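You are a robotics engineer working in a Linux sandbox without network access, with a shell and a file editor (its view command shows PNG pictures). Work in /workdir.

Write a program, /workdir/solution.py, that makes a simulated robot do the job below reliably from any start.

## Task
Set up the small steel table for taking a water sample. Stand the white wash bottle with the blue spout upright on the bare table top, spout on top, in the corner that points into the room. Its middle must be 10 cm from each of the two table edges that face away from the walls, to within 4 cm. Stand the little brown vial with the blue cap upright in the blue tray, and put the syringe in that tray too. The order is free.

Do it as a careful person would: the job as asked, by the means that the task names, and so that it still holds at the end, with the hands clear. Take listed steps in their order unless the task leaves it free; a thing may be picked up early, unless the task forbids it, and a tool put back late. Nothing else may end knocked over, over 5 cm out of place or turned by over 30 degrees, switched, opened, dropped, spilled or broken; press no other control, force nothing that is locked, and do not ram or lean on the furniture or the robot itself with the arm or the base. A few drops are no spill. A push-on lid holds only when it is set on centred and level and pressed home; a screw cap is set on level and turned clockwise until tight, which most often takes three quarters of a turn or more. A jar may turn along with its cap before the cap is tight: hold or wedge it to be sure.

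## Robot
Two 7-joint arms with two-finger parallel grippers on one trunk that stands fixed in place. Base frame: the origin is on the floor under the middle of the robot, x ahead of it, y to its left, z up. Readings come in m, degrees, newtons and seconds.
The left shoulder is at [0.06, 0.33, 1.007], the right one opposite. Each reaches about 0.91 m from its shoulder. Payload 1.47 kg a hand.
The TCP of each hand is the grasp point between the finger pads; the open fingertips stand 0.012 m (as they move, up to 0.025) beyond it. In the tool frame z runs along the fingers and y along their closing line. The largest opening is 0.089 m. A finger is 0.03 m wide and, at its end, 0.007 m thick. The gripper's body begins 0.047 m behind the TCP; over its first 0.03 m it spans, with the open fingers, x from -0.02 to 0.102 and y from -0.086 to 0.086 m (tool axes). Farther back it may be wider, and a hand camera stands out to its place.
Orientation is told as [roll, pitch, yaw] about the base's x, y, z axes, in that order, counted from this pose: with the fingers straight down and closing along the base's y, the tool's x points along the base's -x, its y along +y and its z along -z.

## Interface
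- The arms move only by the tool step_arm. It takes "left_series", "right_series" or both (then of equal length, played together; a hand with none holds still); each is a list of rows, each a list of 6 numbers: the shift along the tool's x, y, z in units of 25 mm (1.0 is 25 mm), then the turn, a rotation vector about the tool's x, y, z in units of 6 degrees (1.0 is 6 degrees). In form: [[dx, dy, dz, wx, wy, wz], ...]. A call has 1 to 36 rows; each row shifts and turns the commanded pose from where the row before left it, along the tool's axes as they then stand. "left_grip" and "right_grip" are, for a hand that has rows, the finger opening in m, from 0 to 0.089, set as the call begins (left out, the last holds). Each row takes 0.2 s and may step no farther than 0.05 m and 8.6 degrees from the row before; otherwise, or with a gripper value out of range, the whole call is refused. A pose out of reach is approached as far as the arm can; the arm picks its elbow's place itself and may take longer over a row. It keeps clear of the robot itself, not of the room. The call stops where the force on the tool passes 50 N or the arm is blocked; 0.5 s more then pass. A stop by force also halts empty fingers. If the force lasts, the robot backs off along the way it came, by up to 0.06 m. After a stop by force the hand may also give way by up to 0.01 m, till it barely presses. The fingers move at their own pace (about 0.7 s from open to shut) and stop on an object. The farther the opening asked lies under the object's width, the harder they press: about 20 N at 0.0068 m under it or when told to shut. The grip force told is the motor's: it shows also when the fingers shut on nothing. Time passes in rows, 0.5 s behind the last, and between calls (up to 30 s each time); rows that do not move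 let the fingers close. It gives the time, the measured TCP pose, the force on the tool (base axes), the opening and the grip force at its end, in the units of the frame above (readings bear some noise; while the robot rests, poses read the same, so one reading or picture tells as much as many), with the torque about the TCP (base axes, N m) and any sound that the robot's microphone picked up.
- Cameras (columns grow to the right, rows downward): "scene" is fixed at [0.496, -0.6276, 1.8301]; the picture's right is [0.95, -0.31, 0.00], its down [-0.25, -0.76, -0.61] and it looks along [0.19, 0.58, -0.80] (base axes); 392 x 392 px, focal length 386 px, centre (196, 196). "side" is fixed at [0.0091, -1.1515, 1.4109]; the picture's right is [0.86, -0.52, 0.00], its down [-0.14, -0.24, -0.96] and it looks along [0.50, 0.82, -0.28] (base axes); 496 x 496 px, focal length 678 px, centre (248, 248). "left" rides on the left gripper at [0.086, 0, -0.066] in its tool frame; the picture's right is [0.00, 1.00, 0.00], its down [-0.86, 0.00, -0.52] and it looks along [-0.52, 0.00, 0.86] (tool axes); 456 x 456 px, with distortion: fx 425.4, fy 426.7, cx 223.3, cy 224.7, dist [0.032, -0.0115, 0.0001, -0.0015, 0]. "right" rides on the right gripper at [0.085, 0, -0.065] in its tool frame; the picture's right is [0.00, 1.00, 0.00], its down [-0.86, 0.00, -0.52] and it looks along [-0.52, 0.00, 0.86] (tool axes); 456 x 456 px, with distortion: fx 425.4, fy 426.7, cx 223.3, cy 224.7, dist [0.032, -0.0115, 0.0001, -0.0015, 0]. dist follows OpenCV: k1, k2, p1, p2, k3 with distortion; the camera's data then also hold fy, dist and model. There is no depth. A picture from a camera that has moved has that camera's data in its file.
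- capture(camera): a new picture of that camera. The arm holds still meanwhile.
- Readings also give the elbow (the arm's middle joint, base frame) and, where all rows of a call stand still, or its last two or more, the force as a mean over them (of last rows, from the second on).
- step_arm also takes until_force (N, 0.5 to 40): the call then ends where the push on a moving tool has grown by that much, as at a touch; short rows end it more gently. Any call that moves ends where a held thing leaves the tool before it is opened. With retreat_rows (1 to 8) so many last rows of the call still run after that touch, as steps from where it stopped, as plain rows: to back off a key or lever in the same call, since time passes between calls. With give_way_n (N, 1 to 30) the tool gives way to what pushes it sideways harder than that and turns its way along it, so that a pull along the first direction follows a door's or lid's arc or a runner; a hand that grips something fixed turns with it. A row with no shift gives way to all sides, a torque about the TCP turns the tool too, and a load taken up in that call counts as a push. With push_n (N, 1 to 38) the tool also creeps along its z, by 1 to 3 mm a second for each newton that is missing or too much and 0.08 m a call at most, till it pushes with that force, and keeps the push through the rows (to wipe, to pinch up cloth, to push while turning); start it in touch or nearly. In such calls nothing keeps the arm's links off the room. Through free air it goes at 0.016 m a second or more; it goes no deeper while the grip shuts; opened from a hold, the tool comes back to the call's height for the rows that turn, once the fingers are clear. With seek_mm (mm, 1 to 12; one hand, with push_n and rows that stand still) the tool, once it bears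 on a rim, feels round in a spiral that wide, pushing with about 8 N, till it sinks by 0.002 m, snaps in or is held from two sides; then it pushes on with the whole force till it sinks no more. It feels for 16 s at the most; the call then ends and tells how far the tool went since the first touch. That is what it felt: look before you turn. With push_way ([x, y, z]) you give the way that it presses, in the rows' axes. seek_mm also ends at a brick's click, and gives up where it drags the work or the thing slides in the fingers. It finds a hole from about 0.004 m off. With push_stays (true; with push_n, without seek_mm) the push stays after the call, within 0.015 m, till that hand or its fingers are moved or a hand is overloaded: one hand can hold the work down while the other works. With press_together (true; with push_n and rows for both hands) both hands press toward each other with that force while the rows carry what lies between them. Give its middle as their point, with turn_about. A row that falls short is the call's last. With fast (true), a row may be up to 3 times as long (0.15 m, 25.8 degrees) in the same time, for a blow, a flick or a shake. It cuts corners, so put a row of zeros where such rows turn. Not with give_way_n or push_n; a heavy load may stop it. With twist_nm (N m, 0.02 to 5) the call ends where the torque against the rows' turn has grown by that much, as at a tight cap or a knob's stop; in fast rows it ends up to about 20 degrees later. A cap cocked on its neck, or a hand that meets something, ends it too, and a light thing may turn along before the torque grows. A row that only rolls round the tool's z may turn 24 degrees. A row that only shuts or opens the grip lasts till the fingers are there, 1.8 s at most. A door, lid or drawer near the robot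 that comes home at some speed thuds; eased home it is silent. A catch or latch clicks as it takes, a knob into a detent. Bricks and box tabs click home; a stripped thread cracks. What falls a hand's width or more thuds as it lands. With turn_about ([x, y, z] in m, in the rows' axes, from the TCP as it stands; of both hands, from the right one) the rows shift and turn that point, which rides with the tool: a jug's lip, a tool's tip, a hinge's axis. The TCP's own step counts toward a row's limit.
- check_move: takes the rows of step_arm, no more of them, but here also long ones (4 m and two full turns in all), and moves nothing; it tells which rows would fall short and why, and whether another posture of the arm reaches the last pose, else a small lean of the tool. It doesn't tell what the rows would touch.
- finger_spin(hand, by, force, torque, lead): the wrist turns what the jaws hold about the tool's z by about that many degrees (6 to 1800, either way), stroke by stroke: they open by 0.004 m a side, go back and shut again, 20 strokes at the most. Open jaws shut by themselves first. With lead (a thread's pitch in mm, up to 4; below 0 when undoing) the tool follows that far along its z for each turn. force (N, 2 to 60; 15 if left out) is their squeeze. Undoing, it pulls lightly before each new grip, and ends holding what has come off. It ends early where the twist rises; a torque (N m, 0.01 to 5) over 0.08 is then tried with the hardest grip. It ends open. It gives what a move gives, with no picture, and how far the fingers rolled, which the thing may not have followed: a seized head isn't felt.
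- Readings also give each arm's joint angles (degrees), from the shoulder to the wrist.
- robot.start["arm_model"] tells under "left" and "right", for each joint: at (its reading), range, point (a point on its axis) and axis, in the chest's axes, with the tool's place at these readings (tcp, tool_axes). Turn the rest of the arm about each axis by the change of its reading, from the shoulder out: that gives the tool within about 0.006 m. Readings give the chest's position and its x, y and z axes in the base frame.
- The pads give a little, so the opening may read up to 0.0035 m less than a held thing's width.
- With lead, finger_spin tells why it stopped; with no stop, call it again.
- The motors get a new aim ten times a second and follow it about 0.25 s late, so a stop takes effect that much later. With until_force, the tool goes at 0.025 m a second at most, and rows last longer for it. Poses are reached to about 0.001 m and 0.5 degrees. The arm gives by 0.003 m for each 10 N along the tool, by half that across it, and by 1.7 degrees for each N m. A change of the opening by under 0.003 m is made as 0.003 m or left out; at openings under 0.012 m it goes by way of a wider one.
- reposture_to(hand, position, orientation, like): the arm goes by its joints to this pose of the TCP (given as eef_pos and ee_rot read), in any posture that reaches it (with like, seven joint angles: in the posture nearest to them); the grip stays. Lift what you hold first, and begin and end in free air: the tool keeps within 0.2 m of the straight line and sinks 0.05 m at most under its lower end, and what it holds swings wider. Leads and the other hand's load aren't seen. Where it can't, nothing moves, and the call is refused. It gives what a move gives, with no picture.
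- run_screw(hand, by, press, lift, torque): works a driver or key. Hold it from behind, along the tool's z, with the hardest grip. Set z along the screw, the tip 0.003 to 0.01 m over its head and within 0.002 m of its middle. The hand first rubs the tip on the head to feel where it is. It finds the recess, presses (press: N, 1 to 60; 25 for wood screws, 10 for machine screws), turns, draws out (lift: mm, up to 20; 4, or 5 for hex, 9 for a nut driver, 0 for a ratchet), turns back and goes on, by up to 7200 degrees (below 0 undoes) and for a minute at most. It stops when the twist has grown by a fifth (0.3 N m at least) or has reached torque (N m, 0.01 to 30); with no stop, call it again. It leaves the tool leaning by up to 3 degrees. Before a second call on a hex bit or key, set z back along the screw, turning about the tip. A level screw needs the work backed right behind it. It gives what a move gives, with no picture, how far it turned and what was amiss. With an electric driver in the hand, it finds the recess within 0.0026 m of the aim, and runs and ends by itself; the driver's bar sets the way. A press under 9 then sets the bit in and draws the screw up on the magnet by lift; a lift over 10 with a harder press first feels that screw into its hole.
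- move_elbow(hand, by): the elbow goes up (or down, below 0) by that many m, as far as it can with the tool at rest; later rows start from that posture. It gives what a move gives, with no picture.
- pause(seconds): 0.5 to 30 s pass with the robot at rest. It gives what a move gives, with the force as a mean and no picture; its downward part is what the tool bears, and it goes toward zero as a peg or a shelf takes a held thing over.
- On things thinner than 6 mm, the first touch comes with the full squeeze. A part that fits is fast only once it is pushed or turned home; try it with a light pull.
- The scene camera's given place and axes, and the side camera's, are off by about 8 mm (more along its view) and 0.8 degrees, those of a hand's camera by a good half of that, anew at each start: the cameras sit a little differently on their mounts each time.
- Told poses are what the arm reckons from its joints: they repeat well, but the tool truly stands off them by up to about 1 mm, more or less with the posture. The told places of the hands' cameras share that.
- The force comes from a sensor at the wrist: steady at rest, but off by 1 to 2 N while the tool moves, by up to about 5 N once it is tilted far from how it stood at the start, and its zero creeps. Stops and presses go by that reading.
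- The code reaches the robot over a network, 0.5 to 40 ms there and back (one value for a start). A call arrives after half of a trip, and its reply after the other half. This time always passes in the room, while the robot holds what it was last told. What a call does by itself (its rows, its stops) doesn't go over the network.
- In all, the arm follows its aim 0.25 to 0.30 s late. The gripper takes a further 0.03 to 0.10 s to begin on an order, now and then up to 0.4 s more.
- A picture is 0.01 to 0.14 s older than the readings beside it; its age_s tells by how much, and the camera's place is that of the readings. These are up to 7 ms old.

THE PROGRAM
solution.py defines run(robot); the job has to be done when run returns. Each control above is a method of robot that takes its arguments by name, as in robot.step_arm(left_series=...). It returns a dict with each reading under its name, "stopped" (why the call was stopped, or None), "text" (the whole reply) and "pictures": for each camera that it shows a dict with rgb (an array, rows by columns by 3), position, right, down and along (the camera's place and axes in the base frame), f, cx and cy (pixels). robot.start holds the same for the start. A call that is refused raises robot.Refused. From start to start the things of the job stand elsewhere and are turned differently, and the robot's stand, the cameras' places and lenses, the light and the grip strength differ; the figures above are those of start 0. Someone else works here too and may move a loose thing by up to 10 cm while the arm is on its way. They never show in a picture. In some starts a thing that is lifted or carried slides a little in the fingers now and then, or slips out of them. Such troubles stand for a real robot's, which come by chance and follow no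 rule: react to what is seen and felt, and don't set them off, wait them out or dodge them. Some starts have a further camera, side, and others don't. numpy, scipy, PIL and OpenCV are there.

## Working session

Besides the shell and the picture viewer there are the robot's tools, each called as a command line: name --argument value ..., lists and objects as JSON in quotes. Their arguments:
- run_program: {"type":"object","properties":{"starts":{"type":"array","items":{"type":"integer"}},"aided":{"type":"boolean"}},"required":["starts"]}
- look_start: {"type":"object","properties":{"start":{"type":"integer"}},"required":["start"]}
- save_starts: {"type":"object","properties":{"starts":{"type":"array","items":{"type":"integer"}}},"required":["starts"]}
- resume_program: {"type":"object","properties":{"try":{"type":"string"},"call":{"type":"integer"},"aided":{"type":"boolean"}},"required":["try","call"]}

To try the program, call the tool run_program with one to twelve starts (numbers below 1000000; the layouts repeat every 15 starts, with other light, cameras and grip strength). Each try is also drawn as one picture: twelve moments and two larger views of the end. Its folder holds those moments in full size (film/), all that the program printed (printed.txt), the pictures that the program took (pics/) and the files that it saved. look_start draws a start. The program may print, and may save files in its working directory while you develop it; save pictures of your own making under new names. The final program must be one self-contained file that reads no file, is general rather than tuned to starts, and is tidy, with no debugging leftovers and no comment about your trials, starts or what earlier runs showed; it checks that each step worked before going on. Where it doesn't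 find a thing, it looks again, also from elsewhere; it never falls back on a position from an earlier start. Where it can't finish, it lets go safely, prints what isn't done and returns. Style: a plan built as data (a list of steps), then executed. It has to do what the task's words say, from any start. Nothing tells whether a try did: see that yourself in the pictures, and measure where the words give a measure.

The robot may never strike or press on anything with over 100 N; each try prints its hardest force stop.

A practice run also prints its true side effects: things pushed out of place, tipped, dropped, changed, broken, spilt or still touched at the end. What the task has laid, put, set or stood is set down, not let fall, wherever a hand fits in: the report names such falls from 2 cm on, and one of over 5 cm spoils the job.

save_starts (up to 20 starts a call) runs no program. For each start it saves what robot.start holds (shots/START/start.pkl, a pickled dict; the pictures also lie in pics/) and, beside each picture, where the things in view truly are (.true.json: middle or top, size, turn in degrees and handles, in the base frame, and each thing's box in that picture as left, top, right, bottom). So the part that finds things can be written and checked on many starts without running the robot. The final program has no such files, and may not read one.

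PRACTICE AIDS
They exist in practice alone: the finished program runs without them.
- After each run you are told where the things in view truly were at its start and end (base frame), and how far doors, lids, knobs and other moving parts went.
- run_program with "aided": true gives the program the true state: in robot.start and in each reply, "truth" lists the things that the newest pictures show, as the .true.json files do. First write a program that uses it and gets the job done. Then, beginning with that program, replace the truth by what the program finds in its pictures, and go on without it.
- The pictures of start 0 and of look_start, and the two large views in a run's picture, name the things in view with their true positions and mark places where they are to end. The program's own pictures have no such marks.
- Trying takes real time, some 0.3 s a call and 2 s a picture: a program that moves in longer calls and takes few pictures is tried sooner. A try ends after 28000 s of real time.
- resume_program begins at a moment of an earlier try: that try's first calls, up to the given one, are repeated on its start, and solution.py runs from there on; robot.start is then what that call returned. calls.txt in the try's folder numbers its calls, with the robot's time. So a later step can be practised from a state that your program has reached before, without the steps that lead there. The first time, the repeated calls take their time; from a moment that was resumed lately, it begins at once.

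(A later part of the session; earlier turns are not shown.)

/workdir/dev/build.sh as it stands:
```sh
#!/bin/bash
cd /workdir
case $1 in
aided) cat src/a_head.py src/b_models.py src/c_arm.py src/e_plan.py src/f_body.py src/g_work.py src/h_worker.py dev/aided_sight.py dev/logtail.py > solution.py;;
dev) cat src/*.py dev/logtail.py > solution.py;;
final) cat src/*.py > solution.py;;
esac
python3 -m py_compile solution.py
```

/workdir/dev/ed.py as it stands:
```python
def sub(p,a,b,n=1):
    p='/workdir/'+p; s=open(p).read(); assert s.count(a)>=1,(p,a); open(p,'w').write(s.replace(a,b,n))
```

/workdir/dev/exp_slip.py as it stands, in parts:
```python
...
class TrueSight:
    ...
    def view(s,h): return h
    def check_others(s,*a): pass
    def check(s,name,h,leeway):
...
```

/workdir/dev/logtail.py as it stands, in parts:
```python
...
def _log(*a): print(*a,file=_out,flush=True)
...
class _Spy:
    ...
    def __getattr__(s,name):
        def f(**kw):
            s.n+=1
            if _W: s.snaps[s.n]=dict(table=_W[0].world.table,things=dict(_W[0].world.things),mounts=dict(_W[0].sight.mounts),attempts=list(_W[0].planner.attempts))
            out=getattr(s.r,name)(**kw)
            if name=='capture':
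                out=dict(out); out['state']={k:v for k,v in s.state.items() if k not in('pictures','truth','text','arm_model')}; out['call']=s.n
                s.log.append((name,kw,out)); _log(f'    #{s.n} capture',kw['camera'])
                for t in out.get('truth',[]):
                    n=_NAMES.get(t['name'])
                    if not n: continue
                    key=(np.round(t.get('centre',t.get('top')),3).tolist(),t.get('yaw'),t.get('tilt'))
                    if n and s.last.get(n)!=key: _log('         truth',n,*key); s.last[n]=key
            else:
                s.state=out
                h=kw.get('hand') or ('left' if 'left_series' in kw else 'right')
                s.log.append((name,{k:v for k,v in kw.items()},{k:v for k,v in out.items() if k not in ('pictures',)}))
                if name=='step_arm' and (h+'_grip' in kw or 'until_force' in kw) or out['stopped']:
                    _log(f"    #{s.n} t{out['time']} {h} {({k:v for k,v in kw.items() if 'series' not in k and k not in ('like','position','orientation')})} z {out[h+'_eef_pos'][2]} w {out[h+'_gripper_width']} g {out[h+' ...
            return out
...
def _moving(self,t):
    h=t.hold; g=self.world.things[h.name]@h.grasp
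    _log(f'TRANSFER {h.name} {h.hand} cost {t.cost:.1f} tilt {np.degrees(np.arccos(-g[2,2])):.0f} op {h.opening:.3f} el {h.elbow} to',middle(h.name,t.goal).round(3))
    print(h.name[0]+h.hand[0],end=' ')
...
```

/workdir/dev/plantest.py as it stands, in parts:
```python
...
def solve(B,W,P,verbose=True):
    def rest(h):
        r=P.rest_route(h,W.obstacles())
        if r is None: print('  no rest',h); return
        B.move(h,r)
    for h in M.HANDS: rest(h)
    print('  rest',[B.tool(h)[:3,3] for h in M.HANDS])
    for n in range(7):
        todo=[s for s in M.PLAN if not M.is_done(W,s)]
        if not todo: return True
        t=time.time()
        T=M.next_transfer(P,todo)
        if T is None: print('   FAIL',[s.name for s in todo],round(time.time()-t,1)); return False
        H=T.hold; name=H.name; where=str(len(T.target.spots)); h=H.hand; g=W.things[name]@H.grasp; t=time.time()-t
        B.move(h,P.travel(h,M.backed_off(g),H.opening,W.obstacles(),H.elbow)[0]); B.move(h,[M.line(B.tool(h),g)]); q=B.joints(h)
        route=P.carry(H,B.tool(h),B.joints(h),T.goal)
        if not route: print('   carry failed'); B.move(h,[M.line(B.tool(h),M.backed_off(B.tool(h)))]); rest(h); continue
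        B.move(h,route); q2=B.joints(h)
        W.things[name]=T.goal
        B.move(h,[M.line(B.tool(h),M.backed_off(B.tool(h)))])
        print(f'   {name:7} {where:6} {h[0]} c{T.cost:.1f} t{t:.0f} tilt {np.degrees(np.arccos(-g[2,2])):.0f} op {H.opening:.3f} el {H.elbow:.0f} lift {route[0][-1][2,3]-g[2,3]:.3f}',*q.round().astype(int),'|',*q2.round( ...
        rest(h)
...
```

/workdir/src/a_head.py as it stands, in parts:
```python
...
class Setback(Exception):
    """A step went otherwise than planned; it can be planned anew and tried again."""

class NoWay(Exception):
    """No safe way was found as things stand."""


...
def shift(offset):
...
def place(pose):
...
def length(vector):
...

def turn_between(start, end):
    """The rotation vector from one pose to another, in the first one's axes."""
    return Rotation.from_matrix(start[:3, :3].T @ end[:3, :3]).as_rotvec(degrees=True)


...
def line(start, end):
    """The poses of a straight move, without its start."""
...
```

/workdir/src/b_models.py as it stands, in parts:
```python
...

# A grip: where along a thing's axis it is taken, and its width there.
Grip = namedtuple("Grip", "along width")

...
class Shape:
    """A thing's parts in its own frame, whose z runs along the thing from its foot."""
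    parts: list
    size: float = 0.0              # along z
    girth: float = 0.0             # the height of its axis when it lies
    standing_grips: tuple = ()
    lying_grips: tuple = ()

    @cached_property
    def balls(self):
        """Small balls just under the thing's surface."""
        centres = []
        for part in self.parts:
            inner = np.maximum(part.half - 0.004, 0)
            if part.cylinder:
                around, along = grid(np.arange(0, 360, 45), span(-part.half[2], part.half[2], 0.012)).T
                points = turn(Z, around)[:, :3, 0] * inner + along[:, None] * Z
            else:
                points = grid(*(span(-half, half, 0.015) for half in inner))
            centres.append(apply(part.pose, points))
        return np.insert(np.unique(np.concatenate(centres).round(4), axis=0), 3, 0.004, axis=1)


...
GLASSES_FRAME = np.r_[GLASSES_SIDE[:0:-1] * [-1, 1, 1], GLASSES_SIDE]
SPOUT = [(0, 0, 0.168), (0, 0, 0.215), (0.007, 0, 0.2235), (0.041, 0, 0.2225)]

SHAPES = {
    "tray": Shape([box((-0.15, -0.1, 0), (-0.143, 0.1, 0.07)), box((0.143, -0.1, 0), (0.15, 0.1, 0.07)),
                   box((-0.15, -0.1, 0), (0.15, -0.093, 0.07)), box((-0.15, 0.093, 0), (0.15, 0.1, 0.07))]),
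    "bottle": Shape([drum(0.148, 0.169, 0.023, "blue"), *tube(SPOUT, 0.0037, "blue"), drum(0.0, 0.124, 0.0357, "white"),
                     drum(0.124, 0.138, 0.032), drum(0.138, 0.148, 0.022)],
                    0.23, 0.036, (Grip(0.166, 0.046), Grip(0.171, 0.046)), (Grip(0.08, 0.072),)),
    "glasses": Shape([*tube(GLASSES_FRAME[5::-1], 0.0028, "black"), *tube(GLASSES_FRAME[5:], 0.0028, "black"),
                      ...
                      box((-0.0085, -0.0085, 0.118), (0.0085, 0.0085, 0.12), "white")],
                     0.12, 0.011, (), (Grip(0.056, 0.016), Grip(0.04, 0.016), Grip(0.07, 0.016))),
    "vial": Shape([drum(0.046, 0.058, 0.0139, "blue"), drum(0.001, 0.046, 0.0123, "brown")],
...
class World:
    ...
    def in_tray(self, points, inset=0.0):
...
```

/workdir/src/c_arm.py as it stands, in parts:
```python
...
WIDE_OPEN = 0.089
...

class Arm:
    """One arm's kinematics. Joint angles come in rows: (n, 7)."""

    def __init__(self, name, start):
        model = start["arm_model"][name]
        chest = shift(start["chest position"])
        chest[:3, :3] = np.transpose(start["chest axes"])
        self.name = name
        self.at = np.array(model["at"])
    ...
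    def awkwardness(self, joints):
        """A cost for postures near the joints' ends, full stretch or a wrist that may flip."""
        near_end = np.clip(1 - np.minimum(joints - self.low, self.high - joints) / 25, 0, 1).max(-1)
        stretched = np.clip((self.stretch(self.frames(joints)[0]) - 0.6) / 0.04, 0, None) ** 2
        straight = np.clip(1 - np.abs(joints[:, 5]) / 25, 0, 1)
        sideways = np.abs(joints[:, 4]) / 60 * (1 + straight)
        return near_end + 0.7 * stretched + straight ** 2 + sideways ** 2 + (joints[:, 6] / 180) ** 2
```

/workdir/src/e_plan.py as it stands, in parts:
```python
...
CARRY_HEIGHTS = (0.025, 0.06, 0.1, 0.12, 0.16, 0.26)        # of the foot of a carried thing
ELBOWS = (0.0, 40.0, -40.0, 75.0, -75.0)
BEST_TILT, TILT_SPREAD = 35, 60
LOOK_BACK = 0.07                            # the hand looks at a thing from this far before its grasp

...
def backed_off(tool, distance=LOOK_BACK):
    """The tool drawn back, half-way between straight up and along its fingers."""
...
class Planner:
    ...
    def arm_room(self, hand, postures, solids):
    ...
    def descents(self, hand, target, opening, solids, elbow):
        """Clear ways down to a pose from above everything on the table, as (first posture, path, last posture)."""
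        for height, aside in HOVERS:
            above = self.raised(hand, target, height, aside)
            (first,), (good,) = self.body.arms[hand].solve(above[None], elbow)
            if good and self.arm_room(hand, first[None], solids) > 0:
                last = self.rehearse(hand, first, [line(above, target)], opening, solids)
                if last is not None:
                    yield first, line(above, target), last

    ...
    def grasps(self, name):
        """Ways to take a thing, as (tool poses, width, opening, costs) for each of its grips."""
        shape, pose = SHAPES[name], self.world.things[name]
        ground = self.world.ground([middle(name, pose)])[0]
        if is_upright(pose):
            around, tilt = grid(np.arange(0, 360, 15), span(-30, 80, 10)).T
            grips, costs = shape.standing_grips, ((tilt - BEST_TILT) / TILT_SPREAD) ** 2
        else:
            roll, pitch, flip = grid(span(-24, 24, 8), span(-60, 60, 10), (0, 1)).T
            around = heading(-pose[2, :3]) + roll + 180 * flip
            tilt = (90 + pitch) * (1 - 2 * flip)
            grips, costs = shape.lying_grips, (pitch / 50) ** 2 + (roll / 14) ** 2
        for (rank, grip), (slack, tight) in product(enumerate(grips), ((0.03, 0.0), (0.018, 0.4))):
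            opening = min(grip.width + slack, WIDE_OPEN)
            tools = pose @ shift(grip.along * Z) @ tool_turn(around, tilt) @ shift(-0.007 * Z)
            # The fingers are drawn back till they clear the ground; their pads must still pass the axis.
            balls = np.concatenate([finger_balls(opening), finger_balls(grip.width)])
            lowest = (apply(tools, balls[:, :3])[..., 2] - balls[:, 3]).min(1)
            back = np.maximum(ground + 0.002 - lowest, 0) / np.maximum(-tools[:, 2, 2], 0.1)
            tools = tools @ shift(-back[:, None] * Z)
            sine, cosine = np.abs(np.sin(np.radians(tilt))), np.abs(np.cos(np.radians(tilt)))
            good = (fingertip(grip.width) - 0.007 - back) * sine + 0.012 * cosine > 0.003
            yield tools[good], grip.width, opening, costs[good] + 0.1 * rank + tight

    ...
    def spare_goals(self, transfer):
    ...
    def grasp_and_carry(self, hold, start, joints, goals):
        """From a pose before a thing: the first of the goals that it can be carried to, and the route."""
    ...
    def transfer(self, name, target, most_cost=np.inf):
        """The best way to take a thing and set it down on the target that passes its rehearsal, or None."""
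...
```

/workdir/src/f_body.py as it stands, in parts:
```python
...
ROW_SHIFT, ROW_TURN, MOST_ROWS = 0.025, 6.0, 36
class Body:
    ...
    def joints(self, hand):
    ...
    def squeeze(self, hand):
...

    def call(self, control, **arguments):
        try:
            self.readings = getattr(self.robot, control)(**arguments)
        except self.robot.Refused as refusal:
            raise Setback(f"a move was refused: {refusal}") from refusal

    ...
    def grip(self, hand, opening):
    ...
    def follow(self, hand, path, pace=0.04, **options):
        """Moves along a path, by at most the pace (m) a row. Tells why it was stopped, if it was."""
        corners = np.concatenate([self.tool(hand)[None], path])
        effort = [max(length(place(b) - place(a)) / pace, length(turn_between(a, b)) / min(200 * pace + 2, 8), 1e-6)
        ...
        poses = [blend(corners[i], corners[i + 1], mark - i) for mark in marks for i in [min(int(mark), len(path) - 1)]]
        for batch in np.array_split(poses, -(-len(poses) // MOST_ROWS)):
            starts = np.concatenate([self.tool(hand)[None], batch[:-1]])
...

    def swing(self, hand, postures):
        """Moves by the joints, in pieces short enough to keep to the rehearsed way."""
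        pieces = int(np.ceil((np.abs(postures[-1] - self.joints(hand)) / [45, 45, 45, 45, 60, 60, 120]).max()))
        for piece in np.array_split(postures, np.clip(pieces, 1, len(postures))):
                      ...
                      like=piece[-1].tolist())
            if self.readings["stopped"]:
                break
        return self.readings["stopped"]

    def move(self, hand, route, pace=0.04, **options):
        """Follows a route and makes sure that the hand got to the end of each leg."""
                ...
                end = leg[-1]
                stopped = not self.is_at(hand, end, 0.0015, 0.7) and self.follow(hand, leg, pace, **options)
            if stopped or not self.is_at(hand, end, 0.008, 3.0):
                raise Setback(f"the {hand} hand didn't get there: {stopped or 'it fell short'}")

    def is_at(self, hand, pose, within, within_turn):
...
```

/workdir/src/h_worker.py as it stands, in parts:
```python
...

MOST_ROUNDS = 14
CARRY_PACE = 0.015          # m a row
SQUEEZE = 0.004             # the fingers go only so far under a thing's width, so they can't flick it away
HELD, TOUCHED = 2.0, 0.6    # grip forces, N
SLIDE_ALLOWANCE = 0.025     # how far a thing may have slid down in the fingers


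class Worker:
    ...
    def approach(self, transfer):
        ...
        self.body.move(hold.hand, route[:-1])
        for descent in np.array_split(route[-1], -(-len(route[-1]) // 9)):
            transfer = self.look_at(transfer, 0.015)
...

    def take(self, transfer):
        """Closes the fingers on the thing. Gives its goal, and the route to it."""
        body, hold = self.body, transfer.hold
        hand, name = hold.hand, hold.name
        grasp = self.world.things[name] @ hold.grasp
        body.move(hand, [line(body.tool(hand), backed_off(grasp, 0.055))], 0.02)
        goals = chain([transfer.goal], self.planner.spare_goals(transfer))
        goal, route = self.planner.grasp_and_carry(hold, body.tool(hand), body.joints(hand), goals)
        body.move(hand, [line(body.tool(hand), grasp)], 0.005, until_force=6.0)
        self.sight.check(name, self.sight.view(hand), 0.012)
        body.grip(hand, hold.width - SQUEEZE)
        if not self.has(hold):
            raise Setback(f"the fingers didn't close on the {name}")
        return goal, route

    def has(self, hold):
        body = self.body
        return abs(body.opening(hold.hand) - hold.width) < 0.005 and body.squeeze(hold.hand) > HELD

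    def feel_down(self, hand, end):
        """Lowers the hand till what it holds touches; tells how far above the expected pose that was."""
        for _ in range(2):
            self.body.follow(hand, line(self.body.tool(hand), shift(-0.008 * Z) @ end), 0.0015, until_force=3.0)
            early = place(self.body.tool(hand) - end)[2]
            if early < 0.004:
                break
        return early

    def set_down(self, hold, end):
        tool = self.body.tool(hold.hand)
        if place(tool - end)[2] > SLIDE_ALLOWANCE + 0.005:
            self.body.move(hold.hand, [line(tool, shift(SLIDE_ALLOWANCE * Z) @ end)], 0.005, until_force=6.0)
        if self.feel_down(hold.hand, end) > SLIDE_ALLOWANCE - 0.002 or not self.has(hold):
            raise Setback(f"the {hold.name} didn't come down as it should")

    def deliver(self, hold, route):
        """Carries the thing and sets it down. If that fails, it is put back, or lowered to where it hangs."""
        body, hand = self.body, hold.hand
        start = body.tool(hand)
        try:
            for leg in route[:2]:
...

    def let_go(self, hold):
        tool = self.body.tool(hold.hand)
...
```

```bash
cd /workdir && python3 - <<'E'
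import sys; sys.path.insert(0,'dev')
from ed import sub
# grips
sub('src/b_models.py','''# A grip: where along a thing's axis it is taken, and its width there.
Grip = namedtuple("Grip", "along width")''','''# A grip: where along a thing's axis it is taken, its width there, and how much worse it is than the best.
Grip = namedtuple("Grip", "along width cost", defaults=[0.0])''')
sub('src/b_models.py','''    lying_grips: tuple = ()
''','''    lying_grips: tuple = ()
    slide: float = 0.025           # how far it can slide down in the fingers and still be held
''')
sub('src/b_models.py','''SPOUT = [(0, 0, 0.168), (0, 0, 0.215), (0.007, 0, 0.2235), (0.041, 0, 0.2225)]
''','''SPOUT = [(0, 0, 0.168), (0, 0, 0.215), (0.007, 0, 0.2235), (0.041, 0, 0.2225)]
# Held low on its body, the bottle stays upright between the pads even if it slides; the cap is the last choice.
BOTTLE_GRIPS = (Grip(0.085, 0.0705), Grip(0.097, 0.0705, 0.4), Grip(0.11, 0.0705, 0.9), Grip(0.17, 0.046, 3.0))
''')
sub('src/b_models.py','''0.23, 0.036, (Grip(0.166, 0.046), Grip(0.171, 0.046)), (Grip(0.08, 0.072),)),''','''0.23, 0.036, BOTTLE_GRIPS, BOTTLE_GRIPS[:2], 0.05),''')
sub('src/b_models.py','''(Grip(0.056, 0.016), Grip(0.04, 0.016), Grip(0.07, 0.016))''','''(Grip(0.056, 0.016), Grip(0.04, 0.016, 0.1), Grip(0.07, 0.016, 0.2))''')
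sub('src/e_plan.py','''BEST_TILT, TILT_SPREAD = 35, 60
''','')
sub('src/e_plan.py','((tilt - BEST_TILT) / TILT_SPREAD) ** 2','((tilt - 35) / 60) ** 2')
sub('src/e_plan.py','''        for (rank, grip), (slack, tight) in product(enumerate(grips), ((0.03, 0.0), (0.018, 0.4))):
            opening = min(grip.width + slack, WIDE_OPEN)
''','''        for grip, (slack, tight) in product(grips, ((0.03, 0.0), (0.018, 0.4))):
            opening = min(grip.width + slack, WIDE_OPEN)
            if tight and opening > WIDE_OPEN - 0.003:
                continue
''')
sub('src/e_plan.py','costs[good] + 0.1 * rank + tight','costs[good] + grip.cost + tight')
sub('src/e_plan.py','''            if good and self.arm_room(hand, first[None], solids) > 0:''','''            if good and abs(first[4]) < MOST_FOREARM_ROLL and self.arm_room(hand, first[None], solids) > 0:''')
sub('src/e_plan.py','''ELBOWS = (0.0, 40.0, -40.0, 75.0, -75.0)
''','''ELBOWS = (0.0, 40.0, -40.0, 75.0, -75.0)
MOST_FOREARM_ROLL = 70
''')
sub('src/c_arm.py','''        return near_end + 0.7 * stretched + straight ** 2''','''        folded = np.clip((joints[:, 3] - 152) / 15, 0, None) ** 2
        return near_end + 0.7 * stretched + folded + straight ** 2''')
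sub('src/c_arm.py','''near the joints' ends, full stretch or a wrist''','''near the joints' ends, stretched or folded, or with a wrist''')
# body
sub('src/f_body.py','''    def call(self''','''    def support(self, hand):
        """The upward force on the tool."""
        return self.readings[f"{hand}_wrist_force"][2]

    def call(self''')
sub('src/f_body.py','''/ [45, 45, 45, 45, 60, 60, 120]).max()))''','''/ [35, 35, 25, 35, 20, 45, 75]).max()))''')
sub('src/f_body.py','''            if self.readings["stopped"]:
                break
        return self.readings["stopped"]
''','''            if self.readings["stopped"] or np.abs(self.joints(hand) - piece[-1]).max() > 40:
                return self.readings["stopped"] or "the arm took another posture"
        return None
''')
sub('src/f_body.py','''                stopped = not self.is_at(hand, end, 0.0015, 0.7) and self.follow(hand, leg, pace, **options)
''','''                stopped = not self.is_at(hand, end, 0.0015, 0.7) and self.follow(hand, leg, pace, **options)
                if not stopped and not self.is_at(hand, end, 0.005, 2.0) and self.is_at(hand, end, 0.03, 10.0):
                    stopped = self.follow(hand, line(self.tool(hand), end), 0.005, **options)
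''')
# worker
s=open('src/h_worker.py').read()
a=s.index('    def take(self'); b=s.index('    def let_go(self')
s=s[:a]+'''    def take(self, transfer):
        """Closes the fingers on the thing. Gives its goal, and the route to it."""
        body, hold = self.body, transfer.hold
        hand, name = hold.hand, hold.name
        grasp = self.world.things[name] @ hold.grasp
        body.move(hand, [line(body.tool(hand), backed_off(grasp, 0.055))], 0.02)
        goals = chain([transfer.goal], self.planner.spare_goals(transfer))
        goal, route = self.planner.grasp_and_carry(hold, body.tool(hand), body.joints(hand), goals)
        for stop in (backed_off(grasp, 0.03), grasp):
            body.move(hand, [line(body.tool(hand), stop)], 0.005, until_force=6.0)
            self.sight.check(name, self.sight.view(hand), 0.012)
        body.grip(hand, hold.width - SQUEEZE)
        if not self.has(hold):
            raise Setback(f"the fingers didn't close on the {name}")
        return goal, route

    def has(self, hold):
        body = self.body
        return abs(body.opening(hold.hand) - hold.width) < 0.005 and body.squeeze(hold.hand) > HELD

    def carry(self, hold, legs):
        """Moves the held thing piece by piece, and feels after each that it is there and hangs free."""
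        body, hand = self.body, hold.hand
        keeps_level = body.tool(hand)[2, :3] @ legs[-1][-1, 2, :3] > 0.99      # else the force's zero shifts
        hanging = body.support(hand)
        for piece in chain(*map(pieces_of, legs)):
            body.move(hand, [piece], CARRY_PACE)
            if not self.has(hold):
                raise Slip(f"the {hold.name} slipped out")
            if keeps_level and body.support(hand) > hanging + BORNE:
                raise Slip(f"the {hold.name} slid down in the fingers")
            hanging = min(hanging, body.support(hand))

    def feel_down(self, hand, end):
        """Lowers the hand till what it holds touches; tells how far above the expected pose that was."""
        for _ in range(2):
            self.body.follow(hand, line(self.body.tool(hand), shift(-0.008 * Z) @ end), 0.0015, until_force=3.0)
            early = place(self.body.tool(hand) - end)[2]
            if early < 0.004:
                break
        return early

    def set_down(self, hold, end):
        """Lowers the thing onto its place. It may have slid in the fingers, so the last part is felt."""
        tool, slide = self.body.tool(hold.hand), SHAPES[hold.name].slide
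        if self.world.in_tray([place(end)])[0]:
            self.world.things[hold.name] = tool @ np.linalg.inv(hold.grasp)
            self.sight.check_others(hold.name, self.sight.view(hold.hand))
        if place(tool - end)[2] > slide + 0.005:
            self.body.move(hold.hand, [line(tool, shift(slide * Z) @ end)], 0.005, until_force=6.0)
        if self.feel_down(hold.hand, end) > slide - 0.002 or not self.has(hold):
            raise Setback(f"the {hold.name} didn't come down as it should")

    def deliver(self, hold, route):
        """Carries the thing and sets it down. If that fails, it is put back; if it slides, it is lowered at once."""
        body, hand = self.body, hold.hand
        start = body.tool(hand)
        try:
            self.carry(hold, route[:2])
            self.set_down(hold, route[2][-1])
        except Setback as trouble:
            self.slipped.add(hold.name)
            if self.has(hold) and not isinstance(trouble, Slip):
                way = np.concatenate([route[0][-1:], *route[1:]])
                with suppress(Setback):
                    self.carry(hold, [way[np.argmin(length(place(way - body.tool(hand))))::-1]])
            if body.squeeze(hand) > TOUCHED:
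                self.feel_down(hand, shift(place(start - body.tool(hand)) * Z) @ body.tool(hand))
            raise
        self.slipped.discard(hold.name)

'''+s[b:]
open('src/h_worker.py','w').write(s)
sub('src/h_worker.py','np.array_split(route[-1], -(-len(route[-1]) // 9))','pieces_of(route[-1])')
sub('src/h_worker.py','''SLIDE_ALLOWANCE = 0.025     # how far a thing may have slid down in the fingers
''','''BORNE = 2.5                 # N by which the table pushes up on a thing that has slid down onto it
''')
sub('src/h_worker.py','MOST_ROUNDS = 14','MOST_ROUNDS = 20')
sub('src/f_body.py','np.array_split(poses, -(-len(poses) // MOST_ROWS))','pieces_of(poses, MOST_ROWS)')
sub('src/a_head.py','''def turn_between(''','''def pieces_of(items, most=9):
    """Items split evenly into pieces of at most so many."""
    return np.array_split(items, -(-len(items) // most))


def turn_between(''')
sub('src/a_head.py','''class NoWay(''','''class Slip(Setback):
    """A carried thing slid down in the fingers, or left them."""


class NoWay(''')
sub('dev/logtail.py',"""if name=='step_arm' and (h+'_grip' in kw or 'until_force' in kw) or out['stopped']:""","""if 'leant' in out['text']: _log('  !! LEANT',s.n); print('LEANT',end=' ')
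                if name=='step_arm' and (h+'_grip' in kw or 'until_force' in kw or out[h+'_finger_force']>0.6) or out['stopped']:""")
sub('dev/logtail.py',"""tilt {np.degrees(np.arccos(-g[2,2])):.0f} op""","""tilt {np.degrees(np.arccos(-g[2,2])):.0f} at {h.grasp[2,3]:.3f} op""")
E
sed -i 's/op {H.opening:.3f} el/at {H.grasp[2,3]:.3f} op {H.opening:.3f} el/' dev/plantest.py
grep -h "find vial [6-9]v\|find vial 1[0-9]v" runs/011_*/debug.txt | awk '{print $3,$4,$7}' | grep "0.88[34]" | tr '\n' ';'; echo
cd dev; export OMP_NUM_THREADS=1; (python3 plantest.py $(seq 0 2 14) > /tmp/b1.txt 2>&1 &) ; python3 plantest.py $(seq 1 2 14) > /tmp/b2.txt 2>&1; sleep 25; cat /tmp/b1.txt /tmp/b2.txt | sed 's/  rest.*//' | cut -c1-140
```

```text
6v 0.63 0.884];6v 0.53 0.884];8v 0.54 0.884];6v 0.53 0.884];8v 0.50 0.884];6v 0.59 0.884];6v 0.57 0.884];6v 0.52 0.884];8v 0.55 0.884];6v 0.55 0.884];6v 0.57 0.884];6v 0.57 0.884];6v 0.52 0.884];8v 0.52 0.884];6v 0.51 0.884];8v 0.56 0.884];6v 0.57 0.884];6v 0.50 0.884];8v 0.53 0.884];
start 0
   syringe 117    r c0.8 t7 tilt 20 at 0.049 op 0.046 el 0 lift 0.096 32 27 2 100 19 39 -54 | 33 55 -20 56 11 52 18
   vial    117    l c2.2 t4 tilt 30 at 0.051 op 0.057 el 0 lift 0.099 43 37 -2 87 -11 27 20 | 22 54 4 59 0 38 -6
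   bottle  9      r c1.2 t3 tilt 80 at 0.086 op 0.089 el 0 lift 0.025 3 32 10 139 5 -71 -6 | 22 29 23 151 14 -81 -11
start 2
   syringe 117    r c0.6 t8 tilt 20 at 0.049 op 0.046 el 0 lift 0.096 39 46 1 72 8 44 -23 | 29 48 -7 66 10 46 -10
   vial    117    l c1.0 t6 tilt 20 at 0.052 op 0.057 el 0 lift 0.099 46 18 -1 112 -5 30 12 | 21 44 2 69 13 52 -45
   bottle  9      r c1.2 t3 tilt 80 at 0.086 op 0.089 el 0 lift 0.025 -6 39 23 126 13 -66 -18 | 6 32 36 153 -4 -78 -18
start 4
   syringe 117    r c1.0 t5 tilt 20 at 0.049 op 0.046 el 0 lift 0.096 29 13 2 123 14 26 -31 | 30 54 -9 58 4 49 9
   vial    117    r c1.2 t5 tilt 20 at 0.052 op 0.057 el 0 lift 0.099 42 15 0 116 -3 29 6 | 23 47 -4 64 9 49 -14
   bottle  9      r c2.0 t2 tilt 80 at 0.086 op 0.089 el -40 lift 0.025 14 57 -35 94 -14 -51 37 | 66 26 -24 161 12 -83 12
start 6
   syringe 117    l c1.3 t7 tilt 20 at 0.049 op 0.046 el 0 lift 0.096 22 30 0 90 14 76 -143 | 41 53 -31 65 21 49 13
   vial    117    r c0.5 t4 tilt 30 at 0.051 op 0.057 el 0 lift 0.099 48 21 -1 114 -2 15 4 | 27 52 -4 62 9 37 -10
   bottle  9      r c1.2 t2 tilt 80 at 0.086 op 0.089 el 0 lift 0.025 2 48 -6 103 -14 -52 11 | 30 27 10 153 -5 -79 -4
start 8
   syringe 117    l c1.8 t9 tilt 21 at 0.077 op 0.046 el 0 lift 0.096 51 10 -1 128 -14 22 50 | 28 52 -8 61 7 46 22
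   vial    117    l c1.1 t7 tilt 50 at 0.049 op 0.057 el 0 lift 0.099 18 32 36 114 46 -17 -59 | 50 73 -59 59 32 28 34
   bottle  9      r c1.9 t1 tilt 80 at 0.086 op 0.089 el 0 lift 0.025 -13 55 -2 88 -22 -45 15 | 27 26 17 160 13 -86 -6
start 10
   syringe 117    l c0.4 t9 tilt 10 at 0.053 op 0.046 el 0 lift 0.096 29 13 1 117 12 47 -77 | 29 40 -17 79 10 53 12
   vial    117    l c0.4 t4 tilt 30 at 0.051 op 0.057 el 0 lift 0.099 39 35 0 91 2 24 -3 | 30 52 -21 63 0 42 35
   bottle  9      r c1.4 t1 tilt 70 at 0.112 op 0.089 el 0 lift 0.025 24 53 -31 82 -19 -24 41 | 70 11 -33 156 -11 -56 9
start 12
   bottle  9      r c1.9 t20 tilt 80 at 0.098 op 0.089 el -40 lift 0.025 154 -75 -117 80 1 -30 -61 | 160 -62 -107 144 4 -71 -59
   syringe 165    l c2.4 t42 tilt 16 at 0.056 op 0.046 el -40 lift 0.096 24 45 -34 77 15 53 -48 | 60 53 -40 62 20 86 41
   syringe 117    l c1.9 t6 tilt 21 at 0.033 op 0.046 el 0 lift 0.096 26 45 0 66 19 80 -146 | 38 56 -34 61 24 50 -7
   vial    117    l c1.4 t6 tilt 30 at 0.051 op 0.057 el 0 lift 0.099 10 22 -2 100 25 78 -136 | 35 55 -24 60 23 39 -4
start 14
   bottle  9      r c1.2 t8 tilt 80 at 0.086 op 0.089 el 0 lift 0.025 53 42 -41 133 -15 -74 29 | 78 32 -37 152 12 -75 19
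   syringe 117    l c3.6 t5 tilt 31 at 0.028 op 0.046 el -40 lift 0.096 49 24 -38 116 -20 25 50 | 33 57 -16 57 0 39 11
   vial    117    r c2.5 t4 tilt 40 at 0.050 op 0.057 el 0 lift 0.099 21 29 1 108 2 3 -3 | 17 50 7 71 4 20 -14
start 1
   bottle  9      r c0.9 t5 tilt 80 at 0.086 op 0.089 el 0 lift 0.025 1 56 1 86 7 -42 -5 | 22 31 20 144 -4 -73 -10
   syringe 173    l c2.1 t74 tilt 0 at 0.070 op 0.046 el -40 lift 0.021 24 50 -36 65 28 73 -48 | 58 53 -40 62 32 75 37
   syringe 117    l c2.8 t5 tilt 40 at 0.071 op 0.046 el 0 lift 0.116 48 34 -5 94 -51 42 96 | 10 60 13 57 -24 24 15
   vial    117    l c3.3 t5 tilt 40 at 0.050 op 0.057 el 0 lift 0.099 13 42 -1 70 16 105 -157 | 24 59 -21 55 48 35 -43
start 3
   syringe 117    l c0.5 t6 tilt 20 at 0.049 op 0.046 el 0 lift 0.096 41 10 1 127 14 25 -30 | 30 51 -19 64 4 50 33
   vial    117    l c0.7 t3 tilt 40 at 0.050 op 0.057 el 0 lift 0.099 32 53 5 65 26 28 -44 | 29 56 -18 62 22 24 -8
   bottle  9      r c1.4 t2 tilt 80 at 0.086 op 0.089 el 0 lift 0.025 130 -49 -122 144 -11 -64 -38 | 162 -50 -117 153 -1 -77 -44
start 5
   syringe 117    l c2.0 t3 tilt 31 at 0.068 op 0.046 el 0 lift 0.096 15 46 0 67 -27 84 141 | 8 57 20 57 -38 42 54
   vial    117    l c0.3 t3 tilt 30 at 0.051 op 0.057 el 0 lift 0.099 27 16 0 122 -2 13 2 | 12 51 -3 64 7 36 -8
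   bottle  9      r c0.9 t1 tilt 80 at 0.086 op 0.089 el 0 lift 0.025 -1 52 0 95 1 -47 -1 | 24 31 18 144 -4 -73 -9
start 7
   syringe 117    l c0.1 t9 tilt 10 at 0.059 op 0.046 el 0 lift 0.096 14 10 1 122 10 41 -50 | 30 44 1 70 0 56 0
   vial    117    r c0.2 t4 tilt 20 at 0.052 op 0.057 el 0 lift 0.099 15 2 0 134 9 25 -18 | 20 17 5 113 1 30 -6
   bottle  9      r c1.4 t2 tilt 70 at 0.112 op 0.089 el 0 lift 0.100 -27 66 71 86 39 -29 -93 | -32 59 90 153 27 -66 -68
start 9
   syringe 117    r c0.2 t6 tilt 10 at 0.059 op 0.046 el 0 lift 0.096 7 46 0 67 -9 62 61 | -14 8 -1 126 0 37 -1
   vial    117    r c0.4 t4 tilt 0 at 0.052 op 0.057 el 0 lift 0.099 14 -30 0 156 0 54 -6 | -6 16 -20 108 7 57 1
   bottle  9      r c3.7 t2 tilt 70 at 0.112 op 0.089 el 0 lift 0.025 0 2 -3 133 -39 105 152 | 24 -2 22 138 -41 103 150
start 11
   syringe 117    l c0.7 t6 tilt 20 at 0.063 op 0.046 el -40 lift 0.096 37 39 -37 87 3 62 93 | 25 43 -8 75 6 42 1
   vial    117    l c0.6 t4 tilt 20 at 0.052 op 0.057 el 0 lift 0.099 36 0 0 136 4 24 -7 | 25 46 -12 67 -2 51 34
   bottle  9      r c1.3 t1 tilt 80 at 0.086 op 0.089 el 0 lift 0.025 -11 55 3 88 -26 -45 14 | 22 28 19 153 -5 -79 -9
start 13
   syringe 117    l c2.0 t5 tilt 20 at 0.063 op 0.046 el -40 lift 0.096 28 47 -37 69 20 91 158 | 24 54 -8 56 0 51 20
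   vial    117    l c0.8 t5 tilt 20 at 0.052 op 0.057 el 0 lift 0.099 34 19 0 111 -3 30 8 | 16 45 -5 68 6 47 -6
   bottle  9      r c1.6 t3 tilt 80 at 0.086 op 0.089 el 0 lift 0.025 38 27 -18 155 -3 -81 8 | 49 27 -10 153 -6 -80 4
```

```bash
cd /workdir && python3 - <<'E'
import sys; sys.path.insert(0,'dev')
from ed import sub
sub('src/e_plan.py','''MOST_FOREARM_ROLL = 70
''','')
sub('src/e_plan.py','''            if good and abs(first[4]) < MOST_FOREARM_ROLL and self.arm_room(hand, first[None], solids) > 0:''','''            if good and is_untwisted(first) and self.arm_room(hand, first[None], solids) > 0:''')
sub('src/e_plan.py','''                if last is not None:
                    yield first, line''','''                if last is not None and is_untwisted(last):
                    yield first, line''')
sub('src/c_arm.py','''class Arm:''','''def is_untwisted(joints):
    """Whether neither the upper arm nor the forearm is rolled far about its own length."""
    return abs(joints[2]) < 85 and abs(joints[4]) < 70


class Arm:''')
E
cd dev; export OMP_NUM_THREADS=1; (python3 plantest.py 12 7 > /tmp/b1.txt 2>&1 &) ; python3 plantest.py 1 3 > /tmp/b2.txt 2>&1; sleep 10; cat /tmp/b1.txt /tmp/b2.txt | sed 's/  rest.*//' | cut -c1-140; cd ..; dev/build.sh dev
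```

```text
start 12
   syringe 165    l c2.0 t38 tilt 8 at 0.040 op 0.046 el -40 lift 0.021 18 54 -35 60 24 67 -52 | 45 32 -11 91 12 51 -121
   syringe 117    l c0.9 t5 tilt 20 at 0.049 op 0.046 el 0 lift 0.096 43 33 -1 88 -23 54 84 | 13 53 9 59 -11 49 9
   vial    117    r c0.8 t5 tilt 30 at 0.051 op 0.057 el 0 lift 0.099 47 27 0 104 -1 19 1 | 24 50 3 64 11 38 -26
   FAIL ['bottle'] 9.0
start 7
   syringe 117    l c0.1 t8 tilt 10 at 0.059 op 0.046 el 0 lift 0.096 14 10 1 122 10 41 -50 | 30 44 1 70 0 56 0
   vial    117    r c0.2 t4 tilt 20 at 0.052 op 0.057 el 0 lift 0.099 15 2 0 134 9 25 -18 | 20 17 5 113 1 30 -6
   bottle  9      r c1.4 t2 tilt 70 at 0.112 op 0.089 el 0 lift 0.100 -27 66 71 86 39 -29 -93 | -32 59 90 153 27 -66 -68
start 1
   bottle  9      r c0.9 t5 tilt 80 at 0.086 op 0.089 el 0 lift 0.025 1 56 1 86 7 -42 -5 | 22 31 20 144 -4 -73 -10
   syringe 173    l c2.1 t74 tilt 0 at 0.070 op 0.046 el -40 lift 0.021 24 50 -36 65 28 73 -48 | 58 53 -40 62 32 75 37
   syringe 117    l c2.8 t5 tilt 40 at 0.071 op 0.046 el 0 lift 0.116 48 34 -5 94 -51 42 96 | 10 60 13 57 -24 24 15
   vial    117    l c3.3 t5 tilt 40 at 0.050 op 0.057 el 0 lift 0.099 13 42 -1 70 16 105 -157 | 24 59 -21 55 48 35 -43
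start 3
   syringe 117    l c0.5 t6 tilt 20 at 0.049 op 0.046 el 0 lift 0.096 41 10 1 127 14 25 -30 | 30 51 -19 64 4 50 33
   vial    117    l c0.7 t3 tilt 40 at 0.050 op 0.057 el 0 lift 0.099 32 53 5 65 26 28 -44 | 29 56 -18 62 22 24 -8
   bottle  9      l c2.3 t3 tilt 80 at 0.111 op 0.089 el 0 lift 0.025 47 54 0 84 7 -39 -5 | 33 18 -2 159 -14 -78 1
```

run_program --starts '[106,110,113,116,117,114]' --aided true

```text
start 106: the program ran to its end; ended at 522 s after 285 calls; force stops 0; side effects: none; picture: runs/019_start106/film.png
truly, at the start (base frame, m): sample vial middle [0.525, 0.15, 0.88], turned 27.0 degrees; blue parts tray top [0.894, 0.118, 0.854], turned 32.0 degrees; filter syringe middle [0.735, 0.286, 0.861], turned 142.0 degrees; wash bottle middle [0.867, -0.333, 0.965], turned 102.0 degrees; service table top [0.785, 0.007, 0.85], turned 135.0 degrees; water polisher flush button middle [0.433, 0.462, 1.06], slid to -0.0 (shut 0.0, open 0.003); water polisher power switch middle [0.346, 0.544, 1.06], turned to 90.0 degrees (shut 0.0, open 90.0); water polisher feed valve middle [0.341, 0.51, 0.951], turned to 90.0 degrees (shut 0.0, open 90.0)
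truly, at the end (base frame, m): sample vial middle [0.873, 0.149, 0.884], turned 102.0 degrees; blue parts tray top [0.894, 0.118, 0.854], turned 32.0 degrees; filter syringe middle [0.862, 0.096, 0.865], turned 150.0 degrees; wash bottle middle [0.48, 0.061, 0.965], turned 148.0 degrees; service table top [0.785, 0.007, 0.85], turned 135.0 degrees; water polisher flush button middle [0.433, 0.462, 1.06], slid to -0.0 (shut 0.0, open 0.003); water polisher power switch middle [0.346, 0.544, 1.06], turned to 90.0 degrees (shut 0.0, open 90.0); water polisher feed valve middle [0.341, 0.51, 0.951], turned to 90.0 degrees (shut 0.0, open 90.0)
truly, parts that move: water polisher flush button slides from 0 (shut) to 3 (open) mm: -0 at the start, -0 to -0 on the way, -0 at the end; water polisher power switch turns from 0 (shut) to 90 (open) degrees: 90 at the start, 90 to 90 on the way, 90 at the end; water polisher feed valve turns from 0 (shut) to 90 (open) degrees: 90 at the start, 90 to 90 on the way, 90 at the end; water polisher door turns from 0 (shut) to 110 (open) degrees: 0 at the start, 0 to 0 on the way, 0 at the end
br sl sl Trying anew: the fingers didn't close on the syringe.
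sl Trying anew: the syringe didn't come down as it should.
sl vl vl The table is set up.
real 1065

start 110: the program ran to its end; ended at 384 s after 237 calls; force stops 0; side effects: none; picture: runs/019_start110/film.png
truly, at the start (base frame, m): sample vial middle [0.606, 0.054, 0.88], turned -56.0 degrees; blue parts tray top [0.846, 0.151, 0.854], turned 58.0 degrees; filter syringe middle [0.672, 0.291, 0.861], turned -63.0 degrees; wash bottle middle [0.839, -0.339, 0.965], turned -106.0 degrees; service table top [0.785, 0.007, 0.85], turned 135.0 degrees; water polisher flush button middle [0.433, 0.462, 1.06], slid to -0.0 (shut 0.0, open 0.003); water polisher power switch middle [0.346, 0.544, 1.06], turned to 90.0 degrees (shut 0.0, open 90.0); water polisher feed valve middle [0.341, 0.51, 0.951], turned to 90.0 degrees (shut 0.0, open 90.0)
truly, at the end (base frame, m): sample vial middle [0.833, 0.159, 0.884], turned 65.0 degrees; blue parts tray top [0.846, 0.151, 0.854], turned 58.0 degrees; filter syringe middle [0.811, 0.082, 0.868], turned 179.0 degrees; wash bottle middle [0.495, 0.061, 0.965], turned -60.0 degrees; service table top [0.785, 0.007, 0.85], turned 135.0 degrees; water polisher flush button middle [0.433, 0.462, 1.06], slid to -0.0 (shut 0.0, open 0.003); water polisher power switch middle [0.346, 0.544, 1.06], turned to 90.0 degrees (shut 0.0, open 90.0); water polisher feed valve middle [0.341, 0.51, 0.951], turned to 90.0 degrees (shut 0.0, open 90.0)
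truly, parts that move: water polisher flush button slides from 0 (shut) to 3 (open) mm: -0 at the start, -0 to -0 on the way, -0 at the end; water polisher power switch turns from 0 (shut) to 90 (open) degrees: 90 at the start, 90 to 90 on the way, 90 at the end; water polisher feed valve turns from 0 (shut) to 90 (open) degrees: 90 at the start, 90 to 90 on the way, 90 at the end
sl Trying anew: the syringe isn't where it should be.
sl Trying anew: the left hand didn't get there: stopped in row 8 (left hand): the held thing left the tool; the commanded pose is now the measured one.
br sl vl The table is set up.
real 757

start 113: the program ran to its end; ended at 541 s after 330 calls; force stops 0; side effects: none; picture: runs/019_start113/film.png
truly, at the start (base frame, m): sample vial middle [0.552, -0.139, 0.88], turned -139.0 degrees; blue parts tray top [0.817, 0.076, 0.854], turned 42.0 degrees; filter syringe middle [0.436, -0.089, 0.861], turned 167.0 degrees; wash bottle middle [0.845, -0.431, 0.965], turned 137.0 degrees; service table top [0.75, -0.099, 0.85], turned 135.0 degrees; water polisher feed valve middle [0.305, 0.404, 0.951], turned to 90.0 degrees (shut 0.0, open 90.0)
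truly, at the end (base frame, m): sample vial middle [0.886, 0.116, 0.884], turned -83.0 degrees; blue parts tray top [0.817, 0.076, 0.854], turned 42.0 degrees; filter syringe middle [0.813, 0.052, 0.865], turned -180.0 degrees; wash bottle middle [0.445, -0.049, 0.965], turned 152.0 degrees; service table top [0.75, -0.099, 0.85], turned 135.0 degrees; water polisher power switch middle [0.31, 0.438, 1.06], turned to 90.0 degrees (shut 0.0, open 90.0); water polisher feed valve middle [0.305, 0.404, 0.951], turned to 90.0 degrees (shut 0.0, open 90.0)
truly, parts that move: water polisher feed valve turns from 0 (shut) to 90 (open) degrees: 90 at the start, 90 to 90 on the way, 90 at the end; water polisher power switch turns from 0 (shut) to 90 (open) degrees: 90 at the start, 90 to 90 on the way, 90 at the end
sl Trying anew: the syringe can't be taken and carried like that.
sl Trying anew: the left hand didn't get there: stopped in row 9 (left hand): the held thing left the tool; the commanded pose is now the measured one.
sl vl br Trying anew: the bottle slid down in the fingers.
br Trying anew: the right hand didn't get there: the arm took another posture.
bl The table is set up.
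real 1009

start 116: the program ran to its end; ended at 312 s after 179 calls; force stops 0; side effects: none; picture: runs/019_start116/film.png
truly, at the start (base frame, m): sample vial middle [0.469, 0.033, 0.88], turned -40.0 degrees; blue parts tray top [0.783, 0.127, 0.854], turned -152.0 degrees; filter syringe middle [0.669, 0.307, 0.861], turned -92.0 degrees; wash bottle middle [0.847, -0.359, 0.965], turned -111.0 degrees; service table top [0.75, -0.028, 0.85], turned 135.0 degrees; water polisher flush button middle [0.398, 0.426, 1.06], slid to -0.0 (shut 0.0, open 0.003); water polisher power switch middle [0.31, 0.509, 1.06], turned to 90.0 degrees (shut 0.0, open 90.0); water polisher feed valve middle [0.305, 0.475, 0.951], turned to 90.0 degrees (shut 0.0, open 90.0)
truly, at the end (base frame, m): sample vial middle [0.776, 0.143, 0.884], turned 6.0 degrees; blue parts tray top [0.783, 0.127, 0.854], turned -152.0 degrees; filter syringe middle [0.732, 0.099, 0.865], turned 165.0 degrees; wash bottle middle [0.447, 0.015, 0.965], turned -63.0 degrees; service table top [0.75, -0.028, 0.85], turned 135.0 degrees; water polisher flush button middle [0.398, 0.426, 1.06], slid to -0.0 (shut 0.0, open 0.003); water polisher power switch middle [0.31, 0.509, 1.06], turned to 90.0 degrees (shut 0.0, open 90.0); water polisher feed valve middle [0.305, 0.475, 0.951], turned to 90.0 degrees (shut 0.0, open 90.0)
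truly, parts that move: water polisher flush button slides from 0 (shut) to 3 (open) mm: -0 at the start, -0 to -0 on the way, -0 at the end; water polisher power switch turns from 0 (shut) to 90 (open) degrees: 90 at the start, 90 to 90 on the way, 90 at the end; water polisher feed valve turns from 0 (shut) to 90 (open) degrees: 90 at the start, 90 to 90 on the way, 90 at the end
sl Trying anew: the syringe isn't where it should be.
sl vl br The table is set up.
real 630

start 117: the program ran to its end; ended at 351 s after 181 calls; force stops 0; side effects: none; picture: runs/019_start117/film.png
truly, at the start (base frame, m): sample vial middle [0.529, 0.165, 0.88], turned 1.0 degrees; blue parts tray top [0.827, 0.115, 0.854], turned 45.0 degrees; filter syringe middle [0.749, 0.369, 0.861], turned 139.0 degrees; wash bottle middle [0.882, -0.21, 0.965], turned -177.0 degrees; service table top [0.785, 0.007, 0.85], turned 135.0 degrees; water polisher flush button middle [0.433, 0.462, 1.06], slid to -0.0 (shut 0.0, open 0.003); water polisher power switch middle [0.346, 0.544, 1.06], turned to 90.0 degrees (shut 0.0, open 90.0)
truly, at the end (base frame, m): sample vial middle [0.79, 0.125, 0.884], turned 15.0 degrees; blue parts tray top [0.827, 0.115, 0.854], turned 45.0 degrees; filter syringe middle [0.795, 0.059, 0.865], turned 0.0 degrees; wash bottle middle [0.481, 0.055, 0.965], turned -146.0 degrees; service table top [0.785, 0.007, 0.85], turned 135.0 degrees; water polisher flush button middle [0.433, 0.462, 1.06], slid to -0.0 (shut 0.0, open 0.003); water polisher power switch middle [0.346, 0.544, 1.06], turned to 90.0 degrees (shut 0.0, open 90.0); water polisher feed valve middle [0.341, 0.51, 0.951], turned to 90.0 degrees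 (shut 0.0, open 90.0)
truly, parts that move: water polisher flush button slides from 0 (shut) to 3 (open) mm: -0 at the start, -0 to -0 on the way, -0 at the end; water polisher power switch turns from 0 (shut) to 90 (open) degrees: 90 at the start, 90 to 90 on the way, 90 at the end; water polisher feed valve turns from 0 (shut) to 90 (open) degrees: 90 at the start, 90 to 90 on the way, 90 at the end; water polisher door turns from 0 (shut) to 110 (open) degrees: 0 at the start, 0 to 0 on the way, 0 at the end
br sl Trying anew: the syringe isn't where it should be.
sl vl The table is set up.
real 706

start 114: the program ran to its end; ended at 285 s after 158 calls; force stops 0; side effects: none; picture: runs/019_start114/film.png
truly, at the start (base frame, m): sample vial middle [0.347, -0.256, 0.88], turned 80.0 degrees; blue parts tray top [0.555, -0.486, 0.854], turned 99.0 degrees; filter syringe middle [0.75, -0.277, 0.861], turned 130.0 degrees; wash bottle middle [0.27, -0.508, 0.965], turned 172.0 degrees; service table top [0.51, -0.55, 0.85], turned 90.0 degrees; water polisher power switch middle [0.579, 0.14, 1.06], turned to 90.0 degrees (shut 0.0, open 90.0); water polisher feed valve middle [0.552, 0.12, 0.951], turned to 90.0 degrees (shut 0.0, open 90.0); parts tray middle [0.555, -0.486, 0.885], turned 99.0 degrees
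truly, at the end (base frame, m): sample vial middle [0.551, -0.546, 0.884], turned 33.0 degrees; blue parts tray top [0.555, -0.486, 0.854], turned 99.0 degrees; filter syringe middle [0.554, -0.464, 0.865], turned 165.0 degrees; wash bottle middle [0.328, -0.304, 0.965], turned -152.0 degrees; water polisher door middle [0.583, 0.336, 1.062], turned to 0.0 degrees (shut 0.0, open 110.0); water polisher power switch middle [0.579, 0.14, 1.06], turned to 90.0 degrees (shut 0.0, open 90.0)
truly, parts that move: water polisher power switch turns from 0 (shut) to 90 (open) degrees: 90 at the start, 90 to 90 on the way, 90 at the end; water polisher feed valve turns from 0 (shut) to 90 (open) degrees: 90 at the start, 90 to 90 on the way, 90 at the end; water polisher door turns from 0 (shut) to 110 (open) degrees: 0 at the start, 0 to 0 on the way, 0 at the end
sr vr bl The table is set up.
real 565
```

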